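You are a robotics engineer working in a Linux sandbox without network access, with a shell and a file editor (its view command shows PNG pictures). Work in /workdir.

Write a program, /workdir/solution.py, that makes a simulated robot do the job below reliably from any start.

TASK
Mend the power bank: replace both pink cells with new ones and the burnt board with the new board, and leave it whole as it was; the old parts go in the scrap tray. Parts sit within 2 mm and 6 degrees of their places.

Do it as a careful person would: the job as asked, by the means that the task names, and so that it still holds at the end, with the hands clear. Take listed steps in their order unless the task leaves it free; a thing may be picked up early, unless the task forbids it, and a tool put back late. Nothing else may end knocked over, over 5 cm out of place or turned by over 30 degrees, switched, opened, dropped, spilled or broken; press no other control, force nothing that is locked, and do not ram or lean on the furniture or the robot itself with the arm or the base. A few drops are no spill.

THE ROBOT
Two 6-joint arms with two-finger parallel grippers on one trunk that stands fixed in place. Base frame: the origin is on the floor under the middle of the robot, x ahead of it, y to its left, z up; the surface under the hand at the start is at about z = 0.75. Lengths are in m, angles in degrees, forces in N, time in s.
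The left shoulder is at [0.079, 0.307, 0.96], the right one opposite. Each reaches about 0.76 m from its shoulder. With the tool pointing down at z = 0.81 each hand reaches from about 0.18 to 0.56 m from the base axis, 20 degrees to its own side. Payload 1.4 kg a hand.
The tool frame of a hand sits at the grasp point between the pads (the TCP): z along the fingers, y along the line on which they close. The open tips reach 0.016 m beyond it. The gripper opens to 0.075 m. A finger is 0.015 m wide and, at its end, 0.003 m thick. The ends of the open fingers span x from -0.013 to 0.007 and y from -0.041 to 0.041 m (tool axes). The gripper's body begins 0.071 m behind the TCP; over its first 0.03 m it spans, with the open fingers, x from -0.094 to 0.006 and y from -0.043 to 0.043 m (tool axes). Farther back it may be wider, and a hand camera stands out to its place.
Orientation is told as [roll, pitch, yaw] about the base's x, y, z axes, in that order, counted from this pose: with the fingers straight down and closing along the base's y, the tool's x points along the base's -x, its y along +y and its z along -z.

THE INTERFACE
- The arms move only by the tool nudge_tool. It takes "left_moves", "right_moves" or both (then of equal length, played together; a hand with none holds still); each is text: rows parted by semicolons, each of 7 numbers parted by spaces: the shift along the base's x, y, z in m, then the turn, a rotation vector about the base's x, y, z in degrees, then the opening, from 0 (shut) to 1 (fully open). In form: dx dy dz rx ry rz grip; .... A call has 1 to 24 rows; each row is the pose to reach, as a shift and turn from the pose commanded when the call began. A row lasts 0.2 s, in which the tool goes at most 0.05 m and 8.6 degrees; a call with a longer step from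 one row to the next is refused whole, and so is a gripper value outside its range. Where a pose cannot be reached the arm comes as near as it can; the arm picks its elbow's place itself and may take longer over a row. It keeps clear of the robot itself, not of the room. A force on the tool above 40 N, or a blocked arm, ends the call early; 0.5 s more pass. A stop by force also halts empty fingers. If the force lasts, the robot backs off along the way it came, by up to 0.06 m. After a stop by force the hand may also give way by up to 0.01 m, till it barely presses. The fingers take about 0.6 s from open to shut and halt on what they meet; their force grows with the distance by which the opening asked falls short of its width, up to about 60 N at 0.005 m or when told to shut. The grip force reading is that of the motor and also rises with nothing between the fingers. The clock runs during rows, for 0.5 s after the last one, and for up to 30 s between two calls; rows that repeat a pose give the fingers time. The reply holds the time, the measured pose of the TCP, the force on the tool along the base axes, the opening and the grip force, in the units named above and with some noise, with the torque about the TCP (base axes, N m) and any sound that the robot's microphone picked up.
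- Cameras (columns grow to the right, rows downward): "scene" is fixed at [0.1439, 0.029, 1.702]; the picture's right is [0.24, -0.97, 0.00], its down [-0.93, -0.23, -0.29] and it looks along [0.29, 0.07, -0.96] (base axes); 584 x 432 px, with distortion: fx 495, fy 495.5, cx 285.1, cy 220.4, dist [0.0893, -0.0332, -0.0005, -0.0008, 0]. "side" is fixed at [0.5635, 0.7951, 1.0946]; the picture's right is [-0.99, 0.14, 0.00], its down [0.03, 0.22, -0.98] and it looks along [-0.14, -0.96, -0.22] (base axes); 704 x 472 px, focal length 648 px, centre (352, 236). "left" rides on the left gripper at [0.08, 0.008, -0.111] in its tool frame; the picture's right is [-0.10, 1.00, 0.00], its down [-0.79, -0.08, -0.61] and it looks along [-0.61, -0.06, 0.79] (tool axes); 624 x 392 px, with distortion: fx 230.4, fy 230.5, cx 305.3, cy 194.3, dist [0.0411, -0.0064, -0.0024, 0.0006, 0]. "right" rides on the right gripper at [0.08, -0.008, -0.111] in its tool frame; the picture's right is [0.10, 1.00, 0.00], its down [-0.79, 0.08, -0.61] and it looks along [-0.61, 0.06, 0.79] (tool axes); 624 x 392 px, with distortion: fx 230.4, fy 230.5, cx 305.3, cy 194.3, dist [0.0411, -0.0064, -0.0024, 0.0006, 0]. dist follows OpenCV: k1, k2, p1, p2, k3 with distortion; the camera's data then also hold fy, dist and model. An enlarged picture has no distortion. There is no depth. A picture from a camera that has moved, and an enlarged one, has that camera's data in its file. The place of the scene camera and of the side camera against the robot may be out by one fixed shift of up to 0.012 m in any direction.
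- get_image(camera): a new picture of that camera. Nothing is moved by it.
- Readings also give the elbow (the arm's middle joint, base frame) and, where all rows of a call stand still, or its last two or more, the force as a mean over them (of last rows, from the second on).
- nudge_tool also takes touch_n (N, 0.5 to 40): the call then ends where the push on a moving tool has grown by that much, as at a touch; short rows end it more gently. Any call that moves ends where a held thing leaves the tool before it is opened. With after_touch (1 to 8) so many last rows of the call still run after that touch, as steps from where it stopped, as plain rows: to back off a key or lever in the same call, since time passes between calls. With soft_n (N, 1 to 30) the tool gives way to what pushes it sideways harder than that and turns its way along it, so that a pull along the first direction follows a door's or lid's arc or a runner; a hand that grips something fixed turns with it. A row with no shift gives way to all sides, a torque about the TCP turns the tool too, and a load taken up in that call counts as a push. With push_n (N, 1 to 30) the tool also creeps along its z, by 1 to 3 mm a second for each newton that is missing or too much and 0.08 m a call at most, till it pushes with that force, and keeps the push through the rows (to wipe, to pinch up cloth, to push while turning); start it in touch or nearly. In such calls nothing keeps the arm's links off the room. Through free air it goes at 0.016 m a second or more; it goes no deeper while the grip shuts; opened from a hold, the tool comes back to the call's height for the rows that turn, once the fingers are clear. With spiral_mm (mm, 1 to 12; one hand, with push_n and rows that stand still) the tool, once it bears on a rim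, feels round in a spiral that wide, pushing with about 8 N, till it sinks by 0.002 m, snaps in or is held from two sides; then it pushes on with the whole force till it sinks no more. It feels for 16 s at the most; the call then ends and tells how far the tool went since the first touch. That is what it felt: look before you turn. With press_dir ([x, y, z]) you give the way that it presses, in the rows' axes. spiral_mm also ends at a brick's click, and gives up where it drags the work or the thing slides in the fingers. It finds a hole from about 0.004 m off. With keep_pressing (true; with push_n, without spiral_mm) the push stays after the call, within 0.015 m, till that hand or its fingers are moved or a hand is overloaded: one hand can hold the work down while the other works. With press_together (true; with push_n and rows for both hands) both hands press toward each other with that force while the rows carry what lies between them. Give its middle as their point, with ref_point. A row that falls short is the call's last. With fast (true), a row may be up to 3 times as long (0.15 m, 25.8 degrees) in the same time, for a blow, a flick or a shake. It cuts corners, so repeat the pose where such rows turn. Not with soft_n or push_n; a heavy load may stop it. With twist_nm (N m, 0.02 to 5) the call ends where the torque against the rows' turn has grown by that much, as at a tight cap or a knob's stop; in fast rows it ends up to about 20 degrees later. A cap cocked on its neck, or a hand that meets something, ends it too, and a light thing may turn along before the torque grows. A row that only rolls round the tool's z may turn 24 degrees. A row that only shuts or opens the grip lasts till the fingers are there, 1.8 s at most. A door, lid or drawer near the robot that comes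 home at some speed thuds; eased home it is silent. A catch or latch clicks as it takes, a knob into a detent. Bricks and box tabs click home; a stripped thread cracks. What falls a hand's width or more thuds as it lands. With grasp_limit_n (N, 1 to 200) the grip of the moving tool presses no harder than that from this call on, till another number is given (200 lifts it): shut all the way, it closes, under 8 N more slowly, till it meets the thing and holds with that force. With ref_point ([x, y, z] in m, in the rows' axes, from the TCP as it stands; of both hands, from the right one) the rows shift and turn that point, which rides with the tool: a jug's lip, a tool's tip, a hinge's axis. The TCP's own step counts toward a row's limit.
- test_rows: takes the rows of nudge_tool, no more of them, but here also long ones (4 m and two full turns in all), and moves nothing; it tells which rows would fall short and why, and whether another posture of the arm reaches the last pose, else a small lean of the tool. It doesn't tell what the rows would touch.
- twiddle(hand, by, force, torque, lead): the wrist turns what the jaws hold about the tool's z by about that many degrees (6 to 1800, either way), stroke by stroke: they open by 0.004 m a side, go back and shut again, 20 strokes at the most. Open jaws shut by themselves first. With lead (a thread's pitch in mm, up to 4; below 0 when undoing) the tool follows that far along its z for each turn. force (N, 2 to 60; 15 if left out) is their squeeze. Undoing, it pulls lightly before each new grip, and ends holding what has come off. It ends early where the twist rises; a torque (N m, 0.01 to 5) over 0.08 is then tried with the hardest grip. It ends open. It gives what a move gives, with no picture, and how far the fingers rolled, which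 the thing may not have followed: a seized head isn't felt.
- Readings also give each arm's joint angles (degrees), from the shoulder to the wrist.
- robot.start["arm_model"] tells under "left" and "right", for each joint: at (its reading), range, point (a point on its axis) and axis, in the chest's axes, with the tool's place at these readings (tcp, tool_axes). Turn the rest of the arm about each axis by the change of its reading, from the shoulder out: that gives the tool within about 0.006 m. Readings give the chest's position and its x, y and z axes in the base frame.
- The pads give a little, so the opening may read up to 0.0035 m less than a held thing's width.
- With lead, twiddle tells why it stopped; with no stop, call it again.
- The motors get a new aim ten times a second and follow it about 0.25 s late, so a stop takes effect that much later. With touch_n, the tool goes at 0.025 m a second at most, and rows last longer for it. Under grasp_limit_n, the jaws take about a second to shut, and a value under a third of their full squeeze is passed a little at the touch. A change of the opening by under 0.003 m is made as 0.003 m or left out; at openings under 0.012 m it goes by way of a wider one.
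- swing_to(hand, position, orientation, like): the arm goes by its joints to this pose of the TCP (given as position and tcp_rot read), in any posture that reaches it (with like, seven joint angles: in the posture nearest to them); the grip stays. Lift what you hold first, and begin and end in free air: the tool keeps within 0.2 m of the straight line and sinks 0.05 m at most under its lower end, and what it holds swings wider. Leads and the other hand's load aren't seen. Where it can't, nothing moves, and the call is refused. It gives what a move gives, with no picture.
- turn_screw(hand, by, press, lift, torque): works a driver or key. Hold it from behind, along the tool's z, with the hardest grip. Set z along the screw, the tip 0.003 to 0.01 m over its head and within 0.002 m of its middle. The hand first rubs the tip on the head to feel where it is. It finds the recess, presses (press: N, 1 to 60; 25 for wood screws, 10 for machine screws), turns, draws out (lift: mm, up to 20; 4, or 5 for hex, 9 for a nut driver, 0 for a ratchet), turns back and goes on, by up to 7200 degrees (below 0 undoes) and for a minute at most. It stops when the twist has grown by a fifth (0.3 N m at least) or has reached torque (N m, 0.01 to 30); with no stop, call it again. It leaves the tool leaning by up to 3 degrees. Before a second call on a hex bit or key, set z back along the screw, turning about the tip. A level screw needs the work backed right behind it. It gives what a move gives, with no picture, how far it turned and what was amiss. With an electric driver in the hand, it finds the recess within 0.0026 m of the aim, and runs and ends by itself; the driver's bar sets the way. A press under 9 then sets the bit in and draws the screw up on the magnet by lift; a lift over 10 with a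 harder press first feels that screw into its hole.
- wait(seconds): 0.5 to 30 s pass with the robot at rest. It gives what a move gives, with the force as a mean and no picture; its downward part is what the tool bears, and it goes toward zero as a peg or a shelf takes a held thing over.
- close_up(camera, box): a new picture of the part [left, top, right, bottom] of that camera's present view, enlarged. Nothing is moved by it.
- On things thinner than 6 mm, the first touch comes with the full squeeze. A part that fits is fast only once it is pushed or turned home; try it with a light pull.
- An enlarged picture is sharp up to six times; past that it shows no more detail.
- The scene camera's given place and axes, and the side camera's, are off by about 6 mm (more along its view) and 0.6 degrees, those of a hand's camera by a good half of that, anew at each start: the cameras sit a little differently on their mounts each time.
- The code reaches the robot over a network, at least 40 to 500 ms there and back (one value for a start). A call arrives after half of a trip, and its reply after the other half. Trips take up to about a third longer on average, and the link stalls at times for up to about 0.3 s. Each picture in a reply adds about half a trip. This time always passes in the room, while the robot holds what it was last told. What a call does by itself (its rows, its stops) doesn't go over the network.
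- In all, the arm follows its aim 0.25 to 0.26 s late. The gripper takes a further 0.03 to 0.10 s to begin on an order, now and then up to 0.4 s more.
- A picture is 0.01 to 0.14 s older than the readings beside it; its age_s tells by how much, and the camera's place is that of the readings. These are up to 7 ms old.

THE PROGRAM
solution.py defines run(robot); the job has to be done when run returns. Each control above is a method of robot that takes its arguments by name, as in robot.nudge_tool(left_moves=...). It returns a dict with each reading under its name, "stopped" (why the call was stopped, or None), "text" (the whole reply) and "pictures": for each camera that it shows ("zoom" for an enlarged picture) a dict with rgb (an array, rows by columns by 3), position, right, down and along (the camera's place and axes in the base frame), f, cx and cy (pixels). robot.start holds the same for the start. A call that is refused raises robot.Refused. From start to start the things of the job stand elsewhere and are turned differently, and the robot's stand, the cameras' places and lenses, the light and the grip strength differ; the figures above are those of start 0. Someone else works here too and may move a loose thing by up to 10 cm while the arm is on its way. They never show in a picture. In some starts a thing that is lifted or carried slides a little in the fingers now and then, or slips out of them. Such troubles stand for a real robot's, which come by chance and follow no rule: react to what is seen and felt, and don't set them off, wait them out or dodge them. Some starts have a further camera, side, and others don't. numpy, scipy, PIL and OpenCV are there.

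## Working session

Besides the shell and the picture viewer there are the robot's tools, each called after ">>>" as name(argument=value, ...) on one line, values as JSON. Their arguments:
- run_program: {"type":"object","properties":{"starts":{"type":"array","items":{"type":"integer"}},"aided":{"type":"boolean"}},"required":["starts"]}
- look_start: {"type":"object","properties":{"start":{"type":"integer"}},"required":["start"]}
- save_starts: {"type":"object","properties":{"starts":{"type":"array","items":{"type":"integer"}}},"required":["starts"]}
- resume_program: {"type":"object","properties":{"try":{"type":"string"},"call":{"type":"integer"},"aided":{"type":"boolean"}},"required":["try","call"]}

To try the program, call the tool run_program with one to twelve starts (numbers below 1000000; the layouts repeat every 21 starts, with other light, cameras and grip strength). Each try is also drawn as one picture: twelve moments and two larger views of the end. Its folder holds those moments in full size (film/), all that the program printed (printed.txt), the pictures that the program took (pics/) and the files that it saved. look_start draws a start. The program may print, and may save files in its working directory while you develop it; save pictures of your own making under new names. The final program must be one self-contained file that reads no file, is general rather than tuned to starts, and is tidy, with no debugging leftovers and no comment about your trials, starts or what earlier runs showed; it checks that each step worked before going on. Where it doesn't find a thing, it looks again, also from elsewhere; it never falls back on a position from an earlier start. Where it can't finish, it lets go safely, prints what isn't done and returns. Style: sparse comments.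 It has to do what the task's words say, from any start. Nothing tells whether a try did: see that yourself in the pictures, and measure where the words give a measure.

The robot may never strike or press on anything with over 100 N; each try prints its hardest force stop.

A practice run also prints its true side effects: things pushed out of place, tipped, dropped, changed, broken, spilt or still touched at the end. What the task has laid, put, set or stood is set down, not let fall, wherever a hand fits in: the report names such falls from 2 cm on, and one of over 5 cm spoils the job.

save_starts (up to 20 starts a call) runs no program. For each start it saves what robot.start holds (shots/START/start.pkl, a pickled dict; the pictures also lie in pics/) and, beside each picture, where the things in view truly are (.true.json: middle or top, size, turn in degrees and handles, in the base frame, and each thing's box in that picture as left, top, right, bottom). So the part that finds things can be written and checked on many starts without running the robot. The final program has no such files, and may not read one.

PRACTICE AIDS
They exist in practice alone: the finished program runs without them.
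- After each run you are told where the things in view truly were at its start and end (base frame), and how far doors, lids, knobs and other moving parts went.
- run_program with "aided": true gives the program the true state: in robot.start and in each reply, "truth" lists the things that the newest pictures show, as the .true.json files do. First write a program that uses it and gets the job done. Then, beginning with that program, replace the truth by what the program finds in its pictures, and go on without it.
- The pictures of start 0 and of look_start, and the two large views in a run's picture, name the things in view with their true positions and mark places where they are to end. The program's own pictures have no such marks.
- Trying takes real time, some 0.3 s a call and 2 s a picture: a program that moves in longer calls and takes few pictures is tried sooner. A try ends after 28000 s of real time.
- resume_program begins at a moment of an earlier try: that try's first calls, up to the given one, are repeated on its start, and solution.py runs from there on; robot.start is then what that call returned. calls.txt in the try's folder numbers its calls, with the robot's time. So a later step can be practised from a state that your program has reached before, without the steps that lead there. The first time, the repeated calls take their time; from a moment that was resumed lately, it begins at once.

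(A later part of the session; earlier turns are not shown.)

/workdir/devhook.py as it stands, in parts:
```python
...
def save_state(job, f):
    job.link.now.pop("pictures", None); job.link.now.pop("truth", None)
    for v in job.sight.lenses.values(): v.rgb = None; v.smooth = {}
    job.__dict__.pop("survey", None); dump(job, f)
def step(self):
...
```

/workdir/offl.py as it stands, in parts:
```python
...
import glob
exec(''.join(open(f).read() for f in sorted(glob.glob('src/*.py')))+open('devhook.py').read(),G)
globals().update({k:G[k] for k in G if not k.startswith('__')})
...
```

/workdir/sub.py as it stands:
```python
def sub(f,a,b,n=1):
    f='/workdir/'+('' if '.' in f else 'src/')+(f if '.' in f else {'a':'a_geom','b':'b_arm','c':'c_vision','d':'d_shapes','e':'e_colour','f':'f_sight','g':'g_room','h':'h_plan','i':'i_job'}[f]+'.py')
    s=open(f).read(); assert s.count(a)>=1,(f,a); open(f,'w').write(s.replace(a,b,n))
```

>>> run_program(starts=[63,68,69,76,77,78,80,81,82,101,84,89], aided=true)

```text
start 63: the program ran to its end; ended at 1167 s after 761 calls; force stops 0; side effects: none; picture: runs/047_start63/film.png
truly, at the start (base frame, m): power bank case middle [0.455, -0.157, 0.763], turned -107.0 degrees; new board middle [0.521, 0.118, 0.766], turned -146.0 degrees; new green cell middle [0.629, 0.052, 0.759], turned 116.0 degrees; new green cell middle [0.519, -0.003, 0.759], turned 127.0 degrees; white power bank lid middle [0.46, -0.144, 0.768], turned -107.0 degrees; burnt board middle [0.471, -0.108, 0.763], turned -107.0 degrees; scrap tray top [0.368, -0.04, 0.754], turned -66.0 degrees; blue bottle cap middle [0.366, -0.395, 1.061], turned -95.0 degrees; large water bottle middle [0.366, -0.395, 0.907], turned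 -95.0 degrees; red scrap tray middle [0.368, -0.04, 0.765], turned -66.0 degrees; clear swing hood middle [0.473, -0.575, 0.943], turned to -0.0 degrees (shut 0.0, open 72.0); tall black gift box lid middle [0.563, -0.543, 0.946], turned -135.0 degrees; blue swing-hood box middle [0.482, -0.583, 0.912], turned -135.0 degrees; tall black gift box middle [0.563, -0.543, 0.92], turned -135.0 degrees; white glue spreader middle [0.629, -0.29, 0.753], turned -127.0 degrees; white spares tray middle [0.547, 0.15, 0.756], turned -146.0 degrees
truly, at the end (base frame, m): power bank case middle [0.458, -0.153, 0.763], turned -106.0 degrees; new board middle [0.472, -0.104, 0.763], turned -106.0 degrees; new green cell middle [0.474, -0.157, 0.763], turned -107.0 degrees; new green cell middle [0.442, -0.148, 0.763], turned -107.0 degrees; white power bank lid middle [0.462, -0.139, 0.768], turned -107.0 degrees; pink cell middle [0.342, -0.046, 0.763], turned 129.0 degrees; pink cell middle [0.377, -0.032, 0.763], turned 113.0 degrees; burnt board middle [0.403, -0.023, 0.758], turned 23.0 degrees; scrap tray top [0.369, -0.04, 0.754], turned -66.0 degrees; blue bottle cap middle [0.366, -0.395, 1.061], turned -95.0 degrees; large water bottle middle [0.366, -0.395, 0.907], turned -95.0 degrees; clear swing hood middle [0.473, -0.575, 0.943], turned to -0.0 degrees (shut 0.0, open 72.0); blue swing-hood box middle [0.482, -0.583, 0.912], turned -135.0 degrees; tall black gift box lid middle [0.563, -0.543, 0.946], turned -135.0 degrees; white lotion bottle cap middle [0.482, -0.68, 1.048], turned -108.0 degrees; steel wristwatch middle [0.35, -0.685, 0.899], turned -107.0 degrees
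truly, parts that move: clear swing hood turns from 0 (shut) to 72 (open) degrees: -0 at the start, -0 to -0 on the way, -0 at the end; warmer switch slides from 0 (shut) to 16 (open) mm: -0 at the start, -0 to -0 on the way, -0 at the end
Setback: the cell clip is not to be seen
The power bank is mended.
troubles 1 calls 761 pics 204 real 911 cpu 123

start 68: the program ran to its end; ended at 1091 s after 738 calls; force stops 0; side effects: none; picture: runs/047_start68/film.png
truly, at the start (base frame, m): power bank case middle [0.444, -0.125, 0.763], turned 178.0 degrees; new board middle [0.527, 0.183, 0.766], turned -131.0 degrees; new green cell middle [0.582, 0.08, 0.759], turned 164.0 degrees; new green cell middle [0.632, 0.135, 0.759], turned -23.0 degrees; white power bank lid middle [0.458, -0.125, 0.768], turned 178.0 degrees; burnt board middle [0.495, -0.127, 0.763], turned 178.0 degrees; scrap tray top [0.392, 0.08, 0.754], turned -154.0 degrees; blue bottle cap middle [0.366, -0.324, 1.061], turned -95.0 degrees; large water bottle middle [0.366, -0.324, 0.907], turned -95.0 degrees; red scrap tray middle [0.392, 0.08, 0.765], turned -154.0 degrees; clear swing hood middle [0.474, -0.504, 0.943], turned to -0.0 degrees (shut 0.0, open 72.0); white spares tray middle [0.544, 0.222, 0.756], turned -131.0 degrees; blue swing-hood box middle [0.482, -0.512, 0.912], turned -135.0 degrees; tall black gift box lid middle [0.563, -0.472, 0.946], turned -135.0 degrees; white glue spreader middle [0.629, -0.219, 0.753], turned -127.0 degrees; tall black gift box middle [0.563, -0.472, 0.92], turned -135.0 degrees
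truly, at the end (base frame, m): power bank case middle [0.45, -0.125, 0.763], turned 178.0 degrees; new board middle [0.501, -0.127, 0.763], turned 178.0 degrees; new green cell middle [0.45, -0.109, 0.763], turned 178.0 degrees; new green cell middle [0.449, -0.141, 0.763], turned 178.0 degrees; white power bank lid middle [0.464, -0.125, 0.768], turned 178.0 degrees; pink cell middle [0.382, 0.069, 0.763], turned 116.0 degrees; pink cell middle [0.419, 0.087, 0.763], turned 116.0 degrees; burnt board middle [0.375, 0.116, 0.758], turned 115.0 degrees; scrap tray top [0.393, 0.08, 0.754], turned -154.0 degrees; blue bottle cap middle [0.366, -0.324, 1.061], turned -95.0 degrees; large water bottle middle [0.366, -0.324, 0.907], turned -95.0 degrees; clear swing hood middle [0.474, -0.504, 0.943], turned to -0.0 degrees (shut 0.0, open 72.0); white lotion bottle cap middle [0.482, -0.609, 1.048], turned -108.0 degrees; blue swing-hood box middle [0.482, -0.512, 0.912], turned -135.0 degrees; steel wristwatch middle [0.35, -0.615, 0.899], turned -107.0 degrees; tall black gift box lid middle [0.563, -0.472, 0.946], turned -135.0 degrees
truly, parts that move: clear swing hood turns from 0 (shut) to 72 (open) degrees: -0 at the start, -0 to -0 on the way, -0 at the end; warmer switch slides from 0 (shut) to 16 (open) mm: -0 at the start, -0 to -0 on the way, -0 at the end; watch bracelet end turns from 0 (shut) to 100 (open) degrees: -0 at the start, -0 to -0 on the way, -0 at the end
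The power bank is mended.
troubles 0 calls 738 pics 187 real 852 cpu 116

start 69: the program ran to its end; ended at 1058 s after 667 calls; force stops 0; side effects: none; picture: runs/047_start69/film.png
truly, at the start (base frame, m): power bank case middle [0.523, -0.149, 0.763], turned -100.0 degrees; new board middle [0.62, 0.11, 0.766], turned -144.0 degrees; new green cell middle [0.469, 0.116, 0.759], turned -133.0 degrees; new green cell middle [0.618, -0.069, 0.759], turned -55.0 degrees; white power bank lid middle [0.525, -0.135, 0.768], turned -100.0 degrees; burnt board middle [0.532, -0.098, 0.763], turned -100.0 degrees; scrap tray top [0.426, -0.041, 0.754], turned 126.0 degrees; blue bottle cap middle [0.436, -0.325, 1.061], turned -95.0 degrees; large water bottle middle [0.436, -0.325, 0.907], turned -95.0 degrees; red scrap tray middle [0.426, -0.041, 0.765], turned 126.0 degrees; clear swing hood middle [0.544, -0.505, 0.943], turned to -0.0 degrees (shut 0.0, open 72.0); blue swing-hood box middle [0.552, -0.512, 0.912], turned -135.0 degrees; tall black gift box lid middle [0.634, -0.472, 0.946], turned -135.0 degrees; tall black gift box middle [0.634, -0.472, 0.92], turned -135.0 degrees; steel wristwatch middle [0.42, -0.615, 0.899], turned -107.0 degrees; watch bracelet end middle [0.451, -0.624, 0.897], turned to -0.0 degrees (shut 0.0, open 100.0)
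truly, at the end (base frame, m): power bank case middle [0.527, -0.152, 0.763], turned -100.0 degrees; new board middle [0.536, -0.102, 0.763], turned -99.0 degrees; new green cell middle [0.543, -0.155, 0.763], turned -100.0 degrees; new green cell middle [0.511, -0.149, 0.763], turned -100.0 degrees; white power bank lid middle [0.53, -0.138, 0.768], turned -100.0 degrees; pink cell middle [0.427, -0.013, 0.763], turned 36.0 degrees; pink cell middle [0.446, -0.039, 0.763], turned 36.0 degrees; burnt board middle [0.397, -0.054, 0.758], turned 37.0 degrees; scrap tray top [0.421, -0.036, 0.754], turned 126.0 degrees; blue bottle cap middle [0.436, -0.325, 1.061], turned -95.0 degrees; large water bottle middle [0.436, -0.325, 0.907], turned -95.0 degrees; clear swing hood middle [0.544, -0.505, 0.943], turned to -0.0 degrees (shut 0.0, open 72.0); steel wristwatch middle [0.42, -0.615, 0.899], turned -107.0 degrees; white lotion bottle cap middle [0.553, -0.609, 1.048], turned -108.0 degrees; blue swing-hood box middle [0.552, -0.512, 0.912], turned -135.0 degrees; watch bracelet end middle [0.451, -0.624, 0.897], turned to -0.0 degrees (shut 0.0, open 100.0)
truly, parts that move: clear swing hood turns from 0 (shut) to 72 (open) degrees: -0 at the start, -0 to -0 on the way, -0 at the end; watch bracelet end turns from 0 (shut) to 100 (open) degrees: -0 at the start, -0 to -0 on the way, -0 at the end; warmer switch slides from 0 (shut) to 16 (open) mm: -0 at the start, -0 to -0 on the way, -0 at the end
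The power bank is mended.
troubles 0 calls 667 pics 175 real 805 cpu 109

start 76: the program ran to its end; ended at 946 s after 655 calls; force stops 0; side effects: none; picture: runs/047_start76/film.png
truly, at the start (base frame, m): power bank case middle [0.503, -0.114, 0.763], turned -154.0 degrees; new board middle [0.487, 0.141, 0.766], turned -142.0 degrees; new green cell middle [0.556, 0.063, 0.759], turned 62.0 degrees; new green cell middle [0.582, 0.296, 0.759], turned -47.0 degrees; white power bank lid middle [0.516, -0.108, 0.768], turned -154.0 degrees; burnt board middle [0.549, -0.092, 0.763], turned -154.0 degrees; scrap tray top [0.354, -0.037, 0.754], turned 50.0 degrees; blue bottle cap middle [0.366, -0.325, 1.061], turned -95.0 degrees; large water bottle middle [0.366, -0.325, 0.907], turned -95.0 degrees; red scrap tray middle [0.354, -0.037, 0.765], turned 50.0 degrees; clear swing hood middle [0.473, -0.505, 0.943], turned to -0.0 degrees (shut 0.0, open 72.0); blue swing-hood box middle [0.482, -0.512, 0.912], turned -135.0 degrees; tall black gift box lid middle [0.563, -0.472, 0.946], turned -135.0 degrees; tall black gift box middle [0.563, -0.472, 0.92], turned -135.0 degrees; pink lip care carton middle [0.532, -0.551, 0.932], turned -115.0 degrees; steel wristwatch middle [0.35, -0.615, 0.899], turned -107.0 degrees
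truly, at the end (base frame, m): power bank case middle [0.513, -0.124, 0.763], turned -154.0 degrees; new board middle [0.559, -0.102, 0.763], turned -154.0 degrees; new green cell middle [0.52, -0.139, 0.763], turned -153.0 degrees; new green cell middle [0.506, -0.11, 0.763], turned -154.0 degrees; white power bank lid middle [0.525, -0.118, 0.768], turned -154.0 degrees; pink cell middle [0.378, -0.039, 0.763], turned -40.0 degrees; pink cell middle [0.358, -0.062, 0.763], turned -40.0 degrees; burnt board middle [0.331, -0.02, 0.758], turned -39.0 degrees; scrap tray top [0.354, -0.038, 0.754], turned 50.0 degrees; blue bottle cap middle [0.366, -0.325, 1.061], turned -95.0 degrees; large water bottle middle [0.366, -0.325, 0.907], turned -95.0 degrees; clear swing hood middle [0.473, -0.505, 0.943], turned to -0.0 degrees (shut 0.0, open 72.0); white lotion bottle cap middle [0.482, -0.609, 1.048], turned -108.0 degrees; blue swing-hood box middle [0.482, -0.512, 0.912], turned -135.0 degrees; steel wristwatch middle [0.35, -0.615, 0.899], turned -107.0 degrees; tall black gift box lid middle [0.563, -0.472, 0.946], turned -135.0 degrees
truly, parts that move: clear swing hood turns from 0 (shut) to 72 (open) degrees: -0 at the start, -0 to -0 on the way, -0 at the end; watch bracelet end turns from 0 (shut) to 100 (open) degrees: -0 at the start, -0 to -0 on the way, -0 at the end; warmer switch slides from 0 (shut) to 16 (open) mm: -0 at the start, -0 to -0 on the way, -0 at the end
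The power bank is mended.
troubles 0 calls 655 pics 167 real 782 cpu 105

start 77: the program ran to its end; ended at 1015 s after 723 calls; force stops 0; side effects: none; picture: runs/047_start77/film.png
truly, at the start (base frame, m): power bank case middle [0.486, -0.126, 0.763], turned -108.0 degrees; new board middle [0.356, 0.023, 0.766], turned -88.0 degrees; new green cell middle [0.253, -0.158, 0.759], turned -65.0 degrees; new green cell middle [0.32, -0.055, 0.759], turned 174.0 degrees; white power bank lid middle [0.49, -0.112, 0.768], turned -108.0 degrees; scrap tray top [0.305, -0.265, 0.754], turned -90.0 degrees; white spares tray middle [0.343, 0.062, 0.756], turned -88.0 degrees; red scrap tray middle [0.305, -0.265, 0.765], turned -90.0 degrees; warmer switch middle [0.487, 0.014, 0.783], slid to -0.0 (shut 0.0, open 0.016); blue bottle cap middle [0.538, -0.421, 1.061], turned -50.0 degrees; large water bottle middle [0.538, -0.421, 0.907], turned -50.0 degrees; screen warmer middle [0.57, 0.08, 0.785], turned -90.0 degrees; blue opening pick middle [0.489, 0.235, 0.75], turned -81.0 degrees; clear beaker middle [0.495, 0.355, 0.853], turned -90.0 degrees; white glue spreader middle [0.65, -0.161, 0.753], turned -82.0 degrees
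truly, at the end (base frame, m): power bank case middle [0.48, -0.113, 0.763], turned -105.0 degrees; new board middle [0.493, -0.064, 0.763], turned -105.0 degrees; new green cell middle [0.496, -0.117, 0.763], turned -105.0 degrees; new green cell middle [0.465, -0.109, 0.763], turned -105.0 degrees; white power bank lid middle [0.484, -0.1, 0.768], turned -105.0 degrees; pink cell middle [0.277, -0.272, 0.763], turned -90.0 degrees; pink cell middle [0.317, -0.274, 0.763], turned -90.0 degrees; burnt board middle [0.344, -0.264, 0.758], turned -180.0 degrees; scrap tray top [0.306, -0.267, 0.754], turned -90.0 degrees; blue bottle cap middle [0.538, -0.421, 1.061], turned -50.0 degrees; clear beaker middle [0.495, 0.355, 0.853], turned -90.0 degrees; antistatic brush middle [0.418, 0.449, 0.804], turned -86.0 degrees; large water bottle middle [0.538, -0.421, 0.907], turned -50.0 degrees; red scrap tray middle [0.306, -0.267, 0.765], turned -90.0 degrees; water-damaged green board middle [0.505, 0.495, 0.802], turned -86.0 degrees; kitchen scale tare button middle [0.444, 0.595, 0.819], slid to -0.0 (shut 0.0, open 0.002)
truly, parts that move: warmer switch slides from 0 (shut) to 16 (open) mm: -0 at the start, -0 to -0 on the way, -0 at the end; kitchen scale tare button slides from 0 (shut) to 2 (open) mm: -0 at the start, -0 to -0 on the way, -0 at the end
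Setback: the burnt board is not to be seen
Setback: the burnt board is not to be seen
Setback: the fingers do not get down beside the burnt board
Setback: the burnt board is not to be seen
The power bank is mended.
troubles 4 calls 723 pics 198 real 832 cpu 123

start 78: the program ran to its end; ended at 1359 s after 881 calls; force stops 0; side effects: none; picture: runs/047_start78/film.png
truly, at the start (base frame, m): power bank case middle [0.342, 0.027, 0.763], turned -131.0 degrees; new board middle [0.427, 0.14, 0.766], turned -89.0 degrees; new green cell middle [0.505, -0.012, 0.759], turned -37.0 degrees; new green cell middle [0.282, 0.271, 0.759], turned -120.0 degrees; white power bank lid middle [0.351, 0.037, 0.768], turned -131.0 degrees; burnt board middle [0.376, 0.065, 0.763], turned -131.0 degrees; scrap tray top [0.355, -0.115, 0.754], turned -90.0 degrees; red scrap tray middle [0.355, -0.115, 0.765], turned -90.0 degrees; white spares tray middle [0.414, 0.18, 0.756], turned -89.0 degrees; warmer switch middle [0.537, 0.164, 0.783], slid to -0.0 (shut 0.0, open 0.016); large water bottle middle [0.588, -0.271, 0.907], turned -50.0 degrees; blue bottle cap middle [0.588, -0.271, 1.061], turned -50.0 degrees; screen warmer middle [0.62, 0.23, 0.785], turned -90.0 degrees; blue opening pick middle [0.539, 0.385, 0.75], turned -81.0 degrees; blue opening pick middle [0.579, 0.386, 0.75], turned -100.0 degrees
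truly, at the end (base frame, m): power bank case middle [0.355, 0.027, 0.763], turned -91.0 degrees; new board middle [0.356, 0.078, 0.763], turned -92.0 degrees; new green cell middle [0.372, 0.027, 0.763], turned -91.0 degrees; new green cell middle [0.339, 0.027, 0.763], turned -91.0 degrees; yellow cell clip middle [0.423, -0.006, 0.757], turned 163.0 degrees; white power bank lid middle [0.4, 0.314, 0.759], turned -1.0 degrees; pink cell middle [0.341, -0.124, 0.763], turned -90.0 degrees; pink cell middle [0.396, -0.125, 0.763], turned -89.0 degrees; burnt board middle [0.368, -0.12, 0.758], turned 1.0 degrees; scrap tray top [0.364, -0.12, 0.754], turned -90.0 degrees; blue bottle cap middle [0.588, -0.271, 1.061], turned -50.0 degrees; large water bottle middle [0.588, -0.271, 0.907], turned -50.0 degrees; clear beaker middle [0.545, 0.505, 0.853], turned -90.0 degrees; white spares tray middle [0.414, 0.18, 0.756], turned -89.0 degrees; red scrap tray middle [0.364, -0.12, 0.765], turned -90.0 degrees
truly, parts that move: warmer switch slides from 0 (shut) to 16 (open) mm: -0 at the start, -0 to -0 on the way, -0 at the end
Setback: the new cell is not to be seen
Setback: the cell clip is not to be seen
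Setback: the cell clip cannot be found
Setback: the cell clip cannot be found
Setback: the cell clip cannot be found
Setback: the cell clip cannot be found
Setback: the cell clip cannot be found
Setback: the cell clip cannot be found
Giving up: the cell clip cannot be found
Not done: the cell clip is not in its place; the lid is not in its place; the power bank is not back where it lay.
troubles 8 calls 881 pics 332 real 1033 cpu 158

start 80: the program ran to its end; ended at 934 s after 634 calls; force stops 0; side effects: none; picture: runs/047_start80/film.png
truly, at the start (base frame, m): power bank case middle [0.55, 0.118, 0.763], turned -47.0 degrees; new board middle [0.489, 0.03, 0.766], turned -45.0 degrees; new green cell middle [0.342, 0.031, 0.759], turned -42.0 degrees; new green cell middle [0.675, 0.042, 0.759], turned -68.0 degrees; white power bank lid middle [0.541, 0.128, 0.768], turned -47.0 degrees; burnt board middle [0.516, 0.155, 0.763], turned -47.0 degrees; scrap tray top [0.638, -0.13, 0.754], turned -57.0 degrees; clear beaker middle [0.382, 0.389, 0.853], turned -45.0 degrees; antistatic brush middle [0.26, 0.401, 0.804], turned -41.0 degrees; blue opening pick middle [0.462, 0.3, 0.75], turned -36.0 degrees; blue opening pick middle [0.49, 0.329, 0.75], turned -55.0 degrees; white spares tray middle [0.453, 0.05, 0.756], turned -45.0 degrees; grey tool pot middle [0.467, 0.453, 0.84], turned -45.0 degrees; blue opening pick middle [0.518, 0.357, 0.75], turned -50.0 degrees; water-damaged green board middle [0.289, 0.495, 0.802], turned -41.0 degrees; warmer switch middle [0.617, 0.142, 0.783], slid to -0.0 (shut 0.0, open 0.016)
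truly, at the end (base frame, m): power bank case middle [0.555, 0.128, 0.763], turned -45.0 degrees; new board middle [0.519, 0.164, 0.763], turned -46.0 degrees; new green cell middle [0.543, 0.116, 0.763], turned -46.0 degrees; new green cell middle [0.566, 0.139, 0.763], turned -46.0 degrees; white power bank lid middle [0.545, 0.138, 0.768], turned -45.0 degrees; pink cell middle [0.68, -0.131, 0.763], turned 32.0 degrees; pink cell middle [0.666, -0.101, 0.763], turned 33.0 degrees; burnt board middle [0.637, -0.135, 0.765], turned 17.0 degrees; scrap tray top [0.654, -0.124, 0.754], turned -58.0 degrees; clear beaker middle [0.382, 0.389, 0.853], turned -45.0 degrees; antistatic brush middle [0.26, 0.401, 0.804], turned -41.0 degrees; water-damaged green board middle [0.289, 0.495, 0.802], turned -41.0 degrees; kitchen scale tare button middle [0.176, 0.523, 0.819], slid to -0.0 (shut 0.0, open 0.002); grey tool pot middle [0.467, 0.453, 0.84], turned -45.0 degrees; bath lid middle [0.465, 0.607, 0.915], turned to -0.0 degrees (shut 0.0, open 105.0); kitchen scale middle [0.198, 0.622, 0.809], turned -45.0 degrees
truly, parts that move: warmer switch slides from 0 (shut) to 16 (open) mm: -0 at the start, -0 to 0.2 on the way, 0.2 at the end; bath start key slides from 0 (shut) to 2 (open) mm: -0 at the start, -0 to -0 on the way, -0 at the end; bath lid turns from 0 (shut) to 105 (open) degrees: -0 at the start, -0 to -0 on the way, -0 at the end; kitchen scale tare button slides from 0 (shut) to 2 (open) mm: -0 at the start, -0 to -0 on the way, -0 at the end
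Setback: the right arm was stopped: out of reach
Setback: something is in the way of the burnt board
The power bank is mended.
troubles 2 calls 634 pics 162 real 744 cpu 101

start 81: the program ran to its end; ended at 751 s after 558 calls; force stops 0; side effects: none; picture: runs/047_start81/film.png
truly, at the start (base frame, m): power bank case middle [0.378, 0.004, 0.763], turned -54.0 degrees; new board middle [0.367, 0.125, 0.766], turned -90.0 degrees; new green cell middle [0.464, 0.232, 0.759], turned -93.0 degrees; new green cell middle [0.276, 0.294, 0.759], turned -132.0 degrees; white power bank lid middle [0.37, 0.016, 0.768], turned -54.0 degrees; burnt board middle [0.348, 0.046, 0.763], turned -54.0 degrees; scrap tray top [0.355, -0.165, 0.754], turned -90.0 degrees; white spares tray middle [0.355, 0.165, 0.756], turned -90.0 degrees; warmer switch middle [0.537, 0.114, 0.783], slid to -0.0 (shut 0.0, open 0.016); red scrap tray middle [0.355, -0.165, 0.765], turned -90.0 degrees; blue opening pick middle [0.539, 0.335, 0.75], turned -81.0 degrees; screen warmer middle [0.62, 0.18, 0.785], turned -90.0 degrees; blue opening pick middle [0.579, 0.336, 0.75], turned -100.0 degrees; clear beaker middle [0.545, 0.455, 0.853], turned -90.0 degrees; blue opening pick middle [0.619, 0.336, 0.75], turned -95.0 degrees; blue bottle cap middle [0.588, -0.321, 1.061], turned -50.0 degrees
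truly, at the end (base frame, m): power bank case middle [0.376, 0.003, 0.763], turned -56.0 degrees; new board middle [0.348, 0.045, 0.763], turned -56.0 degrees; new green cell middle [0.39, 0.012, 0.763], turned -56.0 degrees; new green cell middle [0.363, -0.006, 0.763], turned -56.0 degrees; yellow cell clip middle [0.376, 0.003, 0.767], turned -56.0 degrees; white power bank lid middle [0.368, 0.014, 0.768], turned -56.0 degrees; pink cell middle [0.335, -0.172, 0.763], turned -90.0 degrees; pink cell middle [0.395, -0.173, 0.763], turned -90.0 degrees; burnt board middle [0.375, -0.168, 0.758], turned -1.0 degrees; scrap tray top [0.356, -0.167, 0.754], turned -90.0 degrees; blue bottle cap middle [0.588, -0.321, 1.061], turned -50.0 degrees; large water bottle middle [0.588, -0.321, 0.907], turned -50.0 degrees; red scrap tray middle [0.356, -0.167, 0.765], turned -90.0 degrees; clear beaker middle [0.545, 0.455, 0.853], turned -90.0 degrees; white spares tray middle [0.355, 0.165, 0.756], turned -90.0 degrees; antistatic brush middle [0.468, 0.549, 0.804], turned -86.0 degrees
truly, parts that move: warmer switch slides from 0 (shut) to 16 (open) mm: -0 at the start, -0 to -0 on the way, -0 at the end
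The power bank is mended.
troubles 0 calls 558 pics 169 real 651 cpu 96

start 82: the program ran to its end; ended at 1058 s after 700 calls; force stops 0; side effects: none; picture: runs/047_start82/film.png
truly, at the start (base frame, m): power bank case middle [0.45, -0.155, 0.763], turned -103.0 degrees; new board middle [0.282, 0.0, 0.766], turned -115.0 degrees; new green cell middle [0.338, -0.097, 0.759], turned 164.0 degrees; new green cell middle [0.302, 0.243, 0.759], turned -30.0 degrees; white power bank lid middle [0.453, -0.141, 0.768], turned -103.0 degrees; scrap tray top [0.305, -0.215, 0.754], turned -90.0 degrees; white spares tray middle [0.289, 0.041, 0.756], turned -115.0 degrees; blue bottle cap middle [0.538, -0.371, 1.061], turned -50.0 degrees; red scrap tray middle [0.305, -0.215, 0.765], turned -90.0 degrees; warmer switch middle [0.487, 0.064, 0.783], slid to -0.0 (shut 0.0, open 0.016); large water bottle middle [0.538, -0.371, 0.907], turned -50.0 degrees; screen warmer middle [0.57, 0.13, 0.785], turned -90.0 degrees; blue opening pick middle [0.489, 0.285, 0.75], turned -81.0 degrees; blue opening pick middle [0.529, 0.286, 0.75], turned -100.0 degrees
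truly, at the end (base frame, m): power bank case middle [0.448, -0.151, 0.763], turned -102.0 degrees; new board middle [0.459, -0.101, 0.763], turned -102.0 degrees; new green cell middle [0.464, -0.154, 0.763], turned -102.0 degrees; new green cell middle [0.432, -0.147, 0.763], turned -102.0 degrees; yellow cell clip middle [0.448, -0.151, 0.767], turned -103.0 degrees; white power bank lid middle [0.451, -0.137, 0.768], turned -103.0 degrees; pink cell middle [0.276, -0.222, 0.763], turned -90.0 degrees; pink cell middle [0.309, -0.222, 0.763], turned -90.0 degrees; burnt board middle [0.336, -0.218, 0.758], turned 0.0 degrees; scrap tray top [0.306, -0.217, 0.754], turned -90.0 degrees; blue bottle cap middle [0.538, -0.371, 1.061], turned -50.0 degrees; large water bottle middle [0.538, -0.371, 0.907], turned -50.0 degrees; clear beaker middle [0.495, 0.405, 0.853], turned -90.0 degrees; antistatic brush middle [0.418, 0.499, 0.804], turned -86.0 degrees; red scrap tray middle [0.306, -0.217, 0.765], turned -90.0 degrees; blue opening pick middle [0.489, 0.285, 0.75], turned -81.0 degrees
truly, parts that move: warmer switch slides from 0 (shut) to 16 (open) mm: -0 at the start, -0 to -0 on the way, -0 at the end
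Setback: the new cell is not to be seen
The power bank is mended.
troubles 1 calls 700 pics 184 real 851 cpu 114

start 101: the program ran to its end; ended at 1197 s after 644 calls; force stops 0; side effects: none; picture: runs/047_start101/film.png
truly, at the start (base frame, m): power bank case middle [0.55, 0.118, 0.763], turned -47.0 degrees; new board middle [0.489, 0.03, 0.766], turned -45.0 degrees; new green cell middle [0.342, 0.031, 0.759], turned -42.0 degrees; new green cell middle [0.675, 0.042, 0.759], turned -68.0 degrees; white power bank lid middle [0.541, 0.128, 0.768], turned -47.0 degrees; burnt board middle [0.516, 0.155, 0.763], turned -47.0 degrees; scrap tray top [0.638, -0.13, 0.754], turned -57.0 degrees; clear beaker middle [0.382, 0.389, 0.853], turned -45.0 degrees; antistatic brush middle [0.26, 0.401, 0.804], turned -41.0 degrees; blue opening pick middle [0.462, 0.3, 0.75], turned -36.0 degrees; white spares tray middle [0.453, 0.05, 0.756], turned -45.0 degrees; blue opening pick middle [0.49, 0.329, 0.75], turned -55.0 degrees; grey tool pot middle [0.467, 0.453, 0.84], turned -45.0 degrees; blue opening pick middle [0.518, 0.357, 0.75], turned -50.0 degrees; warmer switch middle [0.617, 0.142, 0.783], slid to -0.0 (shut 0.0, open 0.016); screen warmer middle [0.629, 0.248, 0.785], turned -45.0 degrees
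truly, at the end (base frame, m): power bank case middle [0.554, 0.127, 0.763], turned -45.0 degrees; new board middle [0.518, 0.163, 0.763], turned -45.0 degrees; new green cell middle [0.542, 0.115, 0.763], turned -45.0 degrees; new green cell middle [0.566, 0.138, 0.763], turned -45.0 degrees; white power bank lid middle [0.544, 0.137, 0.768], turned -45.0 degrees; pink cell middle [0.665, -0.134, 0.763], turned 33.0 degrees; pink cell middle [0.646, -0.107, 0.763], turned 33.0 degrees; burnt board middle [0.616, -0.146, 0.758], turned 33.0 degrees; scrap tray top [0.639, -0.13, 0.754], turned -57.0 degrees; clear beaker middle [0.382, 0.389, 0.853], turned -45.0 degrees; antistatic brush middle [0.26, 0.401, 0.804], turned -41.0 degrees; water-damaged green board middle [0.289, 0.495, 0.802], turned -41.0 degrees; kitchen scale tare button middle [0.176, 0.523, 0.819], slid to -0.0 (shut 0.0, open 0.002); grey tool pot middle [0.467, 0.453, 0.84], turned -45.0 degrees; bath start key middle [0.428, 0.533, 0.85], slid to -0.0 (shut 0.0, open 0.002); bath lid middle [0.465, 0.607, 0.915], turned to -0.0 degrees (shut 0.0, open 105.0)
truly, parts that move: warmer switch slides from 0 (shut) to 16 (open) mm: -0 at the start, -0 to -0 on the way, -0 at the end; bath start key slides from 0 (shut) to 2 (open) mm: -0 at the start, -0 to -0 on the way, -0 at the end; bath lid turns from 0 (shut) to 105 (open) degrees: -0 at the start, -0 to -0 on the way, -0 at the end; kitchen scale tare button slides from 0 (shut) to 2 (open) mm: -0 at the start, -0 to -0 on the way, -0 at the end
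Setback: the right arm was stopped: out of reach
The power bank is mended.
troubles 1 calls 644 pics 167 real 844 cpu 103

start 84: the program ran to its end; ended at 263 s after 151 calls; force stops 0; side effects: none; picture: runs/047_start84/film.png
truly, at the start (base frame, m): power bank case middle [0.455, -0.157, 0.763], turned -107.0 degrees; new board middle [0.521, 0.118, 0.766], turned -146.0 degrees; new green cell middle [0.629, 0.052, 0.759], turned 116.0 degrees; new green cell middle [0.519, -0.003, 0.759], turned 127.0 degrees; white power bank lid middle [0.46, -0.144, 0.768], turned -107.0 degrees; burnt board middle [0.471, -0.108, 0.763], turned -107.0 degrees; scrap tray top [0.368, -0.04, 0.754], turned -66.0 degrees; blue bottle cap middle [0.366, -0.395, 1.061], turned -95.0 degrees; large water bottle middle [0.366, -0.395, 0.907], turned -95.0 degrees; red scrap tray middle [0.368, -0.04, 0.765], turned -66.0 degrees; clear swing hood middle [0.473, -0.575, 0.943], turned to -0.0 degrees (shut 0.0, open 72.0); tall black gift box lid middle [0.563, -0.543, 0.946], turned -135.0 degrees; blue swing-hood box middle [0.482, -0.583, 0.912], turned -135.0 degrees; tall black gift box middle [0.563, -0.543, 0.92], turned -135.0 degrees; white glue spreader middle [0.629, -0.29, 0.753], turned -127.0 degrees; white spares tray middle [0.547, 0.15, 0.756], turned -146.0 degrees
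truly, at the end (base frame, m): power bank case middle [0.452, -0.158, 0.763], turned -106.0 degrees; new board middle [0.521, 0.118, 0.766], turned -146.0 degrees; new green cell middle [0.629, 0.052, 0.759], turned 116.0 degrees; new green cell middle [0.519, -0.003, 0.759], turned 127.0 degrees; white power bank lid middle [0.456, -0.144, 0.768], turned -106.0 degrees; burnt board middle [0.466, -0.109, 0.763], turned -106.0 degrees; scrap tray top [0.36, -0.029, 0.754], turned -59.0 degrees; blue bottle cap middle [0.366, -0.395, 1.061], turned -95.0 degrees; large water bottle middle [0.366, -0.395, 0.907], turned -95.0 degrees; clear swing hood middle [0.473, -0.575, 0.943], turned to -0.0 degrees (shut 0.0, open 72.0); blue swing-hood box middle [0.482, -0.583, 0.912], turned -135.0 degrees; tall black gift box lid middle [0.563, -0.543, 0.946], turned -135.0 degrees; white lotion bottle cap middle [0.482, -0.68, 1.048], turned -108.0 degrees; steel wristwatch middle [0.35, -0.685, 0.899], turned -107.0 degrees; tall black gift box middle [0.563, -0.543, 0.92], turned -135.0 degrees; pink lip care carton middle [0.532, -0.622, 0.932], turned -115.0 degrees
truly, parts that move: clear swing hood turns from 0 (shut) to 72 (open) degrees: -0 at the start, -0 to -0 on the way, -0 at the end; warmer switch slides from 0 (shut) to 16 (open) mm: -0 at the start, -0 to -0 on the way, -0 at the end
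Setback: the power bank slipped from the fingers
Setback: the fingers do not get down beside the power bank
Setback: the fingers do not get down beside the power bank
Setback: the fingers do not get down beside the power bank
Setback: the fingers do not get down beside the power bank
Setback: the fingers do not get down beside the power bank
Setback: the fingers missed the power bank
Giving up: the fingers missed the power bank
Not done: the pink cell is not in the scrap tray; the pink cell is not in the scrap tray; the burnt board is not in the scrap tray; the new cell is not in its place; the new cell is not in its place; the new board is not in its place; the power bank is not back where it lay.
troubles 7 calls 151 pics 51 real 233 cpu 45

start 89: the program ran to its end; ended at 1268 s after 671 calls; force stops 0; side effects: none; picture: runs/047_start89/film.png
truly, at the start (base frame, m): power bank case middle [0.444, -0.125, 0.763], turned 178.0 degrees; new board middle [0.527, 0.183, 0.766], turned -131.0 degrees; new green cell middle [0.582, 0.08, 0.759], turned 164.0 degrees; new green cell middle [0.632, 0.134, 0.759], turned -23.0 degrees; white power bank lid middle [0.458, -0.125, 0.768], turned 178.0 degrees; burnt board middle [0.494, -0.127, 0.763], turned 178.0 degrees; scrap tray top [0.392, 0.08, 0.754], turned -154.0 degrees; large water bottle middle [0.366, -0.325, 0.907], turned -95.0 degrees; blue bottle cap middle [0.366, -0.325, 1.061], turned -95.0 degrees; red scrap tray middle [0.392, 0.08, 0.765], turned -154.0 degrees; clear swing hood middle [0.473, -0.505, 0.943], turned to -0.0 degrees (shut 0.0, open 72.0); white glue spreader middle [0.629, -0.22, 0.753], turned -127.0 degrees; tall black gift box lid middle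 [0.563, -0.472, 0.946], turned -135.0 degrees; blue swing-hood box middle [0.482, -0.512, 0.912], turned -135.0 degrees; tall black gift box middle [0.563, -0.472, 0.92], turned -135.0 degrees; glue tin lid middle [0.686, -0.262, 0.767], turned -135.0 degrees
truly, at the end (base frame, m): power bank case middle [0.433, -0.127, 0.763], turned 98.0 degrees; new board middle [0.44, -0.178, 0.763], turned 97.0 degrees; new green cell middle [0.449, -0.125, 0.763], turned 98.0 degrees; new green cell middle [0.417, -0.13, 0.763], turned 98.0 degrees; yellow cell clip middle [0.433, -0.127, 0.767], turned 99.0 degrees; white power bank lid middle [0.588, -0.144, 0.759], turned -73.0 degrees; pink cell middle [0.371, 0.086, 0.763], turned 116.0 degrees; pink cell middle [0.4, 0.109, 0.763], turned 116.0 degrees; burnt board middle [0.417, 0.047, 0.758], turned -49.0 degrees; scrap tray top [0.393, 0.08, 0.754], turned -154.0 degrees; blue bottle cap middle [0.366, -0.325, 1.061], turned -95.0 degrees; large water bottle middle [0.366, -0.325, 0.907], turned -95.0 degrees; clear swing hood middle [0.473, -0.505, 0.943], turned to -0.0 degrees (shut 0.0, open 72.0); white lotion bottle cap middle [0.482, -0.609, 1.048], turned -108.0 degrees; blue swing-hood box middle [0.482, -0.512, 0.912], turned -135.0 degrees; steel wristwatch middle [0.35, -0.615, 0.899], turned -107.0 degrees
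truly, parts that move: clear swing hood turns from 0 (shut) to 72 (open) degrees: -0 at the start, -0 to -0 on the way, -0 at the end; watch bracelet end turns from 0 (shut) to 100 (open) degrees: -0 at the start, -0 to -0 on the way, -0 at the end; warmer switch slides from 0 (shut) to 16 (open) mm: -0 at the start, -0 to -0 on the way, -0 at the end
Setback: the lid is not to be seen
Setback: no hand can take the lid where it has to go
Setback: no hand can take the lid where it has to go
Setback: no hand can take the lid where it has to go
Setback: no hand can take the lid where it has to go
Setback: no hand can take the lid where it has to go
Setback: no hand can take the lid where it has to go
Giving up: no hand can take the lid where it has to go
Not done: the lid is not in its place; the power bank is not back where it lay.
troubles 7 calls 671 pics 174 real 920 cpu 130
```

```bash
cd /workdir; df -h /workdir | tail -1; rm -f runs/0[0-3]*_start*/s[0-9]*.pkl runs/04[0-5]_start*/s[0-9]*.pkl; for s in 43 44 45 46 49 50 52 53 54 58; do ls runs/046_start$s/s[0-9]*.pkl | tail -n +2 | xargs rm -f; done; python3 - <<'EOF'
from sub import sub
sub('devhook.py','''    job.__dict__.pop("survey", None);''','''    for v, _ in job.room.charts: v.smooth = {}
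    job.__dict__.pop("survey", None);''')
EOF
df -h /workdir | tail -1; grep -v "^    wait\|  way" runs/047_start84/log.txt | tail -n +22 | cut -c1-130 | head -80
```

```text
/dev/vda        252G   58G   24G  72% /
/dev/vda        252G   28G   54G  34% /
    f21 r see_fingers: 0.91 138 [-1.3 1. -0.7 -0.1 -0. 0.1]
    f22 r m:power bank 0.94 206 [-1.3 -7.2 3.8 0.1 0.4 -1.3]
    f23 r m:power bank 0.93 192 [-0.2 -1.7 -0.8 0.1 0.4 -0.1]
    f24 r m:power bank 0.92 185 [-0.5 -0.7 -0.7 -0.3 0.3 -0. ]
    f25 r m:power bank 0.91 177 [-0.2 -0.4 -0.4 -0.3 0.3 -0. ]
    f26 r m:power bank 0.91 177 [-0.3 -0. -0.6 -0.3 0.3 -0. ]
  down [ 0.9 -1.4 -0.9 -0.2 -0. -0.1] q [ 4. 35. 112. 29. 80. 113.] F [ 0.1 0.2 -0.3]
    fine [-1.3 -0.4 -1.9] F 0.0
    fine [-0.4 -0.3 -1.4] F -0.1
  grip 0 -> 57.1
  >> c49 nudge_tool stopped in row 5 (right hand): the held thing left the tool; the commanded pose is now the measured one
  !! c50 the power bank slipped from the fingers
RECOVER c50
FIND c51 power bank
    f27 r spot:power bank 0.64 117 [ 3.6 8.9 0.7 0.1 -0.4 3.5]
    f28 r spot:power bank 0.42 85 [ 4. 9.6 0.6 -0. -1. 3.5]
    f29 r spot:power bank 0.83 100 [ 1.9 9.4 0.8 0. -0.3 3.5]
PICK_UP c53 power bank [right cost 14.1 A tilt -18 roll 0/0 last [ 310. -155.] -60]
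    f30 r m:power bank 0.60 96 [-3. 12.4 0.1 0.5 -0.1 0.4]
    f31 r m:power bank 0.60 96 [-3. 12.4 0. 0.4 -0. 0.4]
    f32 r m:power bank 0.59 93 [-0.4 1. -0.5 0.4 0.3 -0. ]
    f33 r m:power bank 0.58 91 [-0.4 1. -0.5 0.4 0.3 -0. ]
    f34 r m:power bank 0.59 93 [ 0.1 0.1 -0.5 0.3 0.1 0. ]
    f35 r m:power bank 0.59 93 [ 0.1 0.1 -0.5 0.3 0.1 0. ]
  down [ 1.1 0.3 22.5 -0.1 -0.2 -0.2] q [ 27. 46. 82. 38. 77. -44.] F [ 2.2 1.4 -8.4]
  !! c64 the fingers do not get down beside the power bank
RECOVER c64
PICK_UP c67 power bank [right cost 19.9 A tilt -18 roll 0/0 last [ 310. -155.] -60]
    f36 r m:power bank 0.56 84 [ 0.3 0. 0.4 -0.1 0.2 0. ]
    f37 r m:power bank 0.57 85 [ 0.3 0. 0.4 -0.1 0.2 0.1]
    f38 r m:power bank 0.59 93 [ 0.1 -0.6 -0.1 0.2 0.1 -0.1]
    f39 r m:power bank 0.58 91 [ 0.1 -0.6 -0. 0.2 0.1 -0.1]
    f40 r m:power bank 0.59 95 [-0. -0.1 -0.3 0.2 -0. -0.1]
    f41 r m:power bank 0.59 95 [-0. -0.1 -0.3 0.2 -0. -0.1]
  down [ 0.2 0.5 21.9 0. -0.1 0. ] q [ 27. 47. 82. 39. 76. -44.] F [ 2.1 1.3 -7.4]
  !! c77 the fingers do not get down beside the power bank
RECOVER c77
PICK_UP c80 power bank [right cost 20.7 A tilt -0 roll 0/0 last [ 310. -155.] -60]
    f42 r m:power bank 0.62 108 [-0.7 -0. 1. 0. -0. 0. ]
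    f43 r m:power bank 0.61 100 [ 0.4 -0.1 0. 0.1 -0.1 -0. ]
    f44 r m:power bank 0.61 100 [ 0.4 -0.1 0. 0.1 -0.1 -0. ]
    f45 r m:power bank 0.61 100 [-0.2 0.3 -0.1 0.1 -0.1 0. ]
    f46 r m:power bank 0.61 100 [-0.2 0.3 -0.1 0.1 -0.1 0. ]
  down [ 0.2 -0.6 17.6 -0. 0.2 -0. ] q [ 31. 60. 58. 61. 90. -41.] F [ 0.8 -0.4 -6.1]
  !! c90 the fingers do not get down beside the power bank
RECOVER c90
PICK_UP c93 power bank [right cost 23.6 A tilt -30 roll 0/0 last [ 310. -155.] -60]
    f47 r m:power bank 0.54 75 [ 1.5 -1.1 0.9 0.1 -0.1 -0.2]
    f48 r m:power bank 0.54 75 [ 1.5 -1.1 0.9 0.1 -0.1 -0.2]
    f49 r m:power bank 0.58 89 [-0.3 0.1 -0.3 0.1 -0. 0.1]
    f50 r m:power bank 0.58 89 [-0.3 0.1 -0.3 0.1 -0. 0.1]
    f51 r m:power bank 0.59 95 [-0.2 0.4 -0.3 -0. -0. 0.1]
    f52 r m:power bank 0.59 95 [-0.2 0.4 -0.3 -0. -0. 0.1]
  down [ 2.3 -3.1 20.9 -0.4 -1.3 -0.3] q [ 24. 42. 94. 22. 66. -44.] F [ 1.8 1.7 -6.5]
  !! c103 the fingers do not get down beside the power bank
RECOVER c103
PICK_UP c106 power bank [right cost 28.6 A tilt -0 roll 0/0 last [ 310. -155.] -60]
    f53 r m:power bank 0.63 112 [-0.5 0.5 0.8 0.1 -0.1 0. ]
    f54 r m:power bank 0.61 103 [-0.3 0.4 -0.1 0.1 -0.1 0.1]
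    f55 r m:power bank 0.61 100 [-0.3 0.3 -0.1 0.1 -0.1 0.1]
    f56 r m:power bank 0.61 101 [-0.2 0.4 -0.2 0.1 -0. 0. ]
    f57 r m:power bank 0.61 101 [-0.2 0.4 -0.2 0.1 -0. 0. ]
  down [-0.2 0.3 14.9 0.1 0.1 -0. ] q [ 32. 60. 59. 61. 90. -41.] F [ 1.3 -0.3 -7.2]
  !! c117 the fingers do not get down beside the power bank
RECOVER c117
PICK_UP c120 power bank [left cost 28.0 B tilt -30 roll 0/0 mat [ 300. -220.] 75]
    f58 l see_fingers: 0.69 107 [-0.2 -0.9 0.6 0. 0.1 0.1]
    f59 l m:power bank 0.75 183 [ 1.8 -10.7 11.6 -3.2 1.1 0.4]
    f60 l m:power bank 0.75 183 [ 1.8 -10.7 11.6 -3.2 1.1 0.4]
    f61 l m:power bank 0.71 163 [ 1.4 -0.5 -0.8 -0.3 0.7 0.1]
    f62 l m:power bank 0.72 174 [ 0.1 -0.5 -0.4 -0.3 0.1 0.1]
    f63 l m:power bank 0.72 174 [-0.1 -0.8 -0.3 -0.2 0.1 0. ]
    f64 l m:power bank 0.71 167 [-0.9 -1. -0.6 -0.1 0. -0.1]
  down [-1. -1.2 -1.9 -0.8 0.4 0. ] q [ 37. 73. 37. 57. 59. -64.] F [ 0.4 -1.3 -5.1]
    fine [-1.3 1.4 -2.2] F -3.8
    fine [-1.4 1.4 -2.2] F -4.9
    fine [-2. 1.5 -2.6] F -0.7
    fine [-1.9 0.5 -2.8] F -2.3
    fine [-0.6 0.7 -1.6] F -0.7
  grip 0 -> 0.0
```

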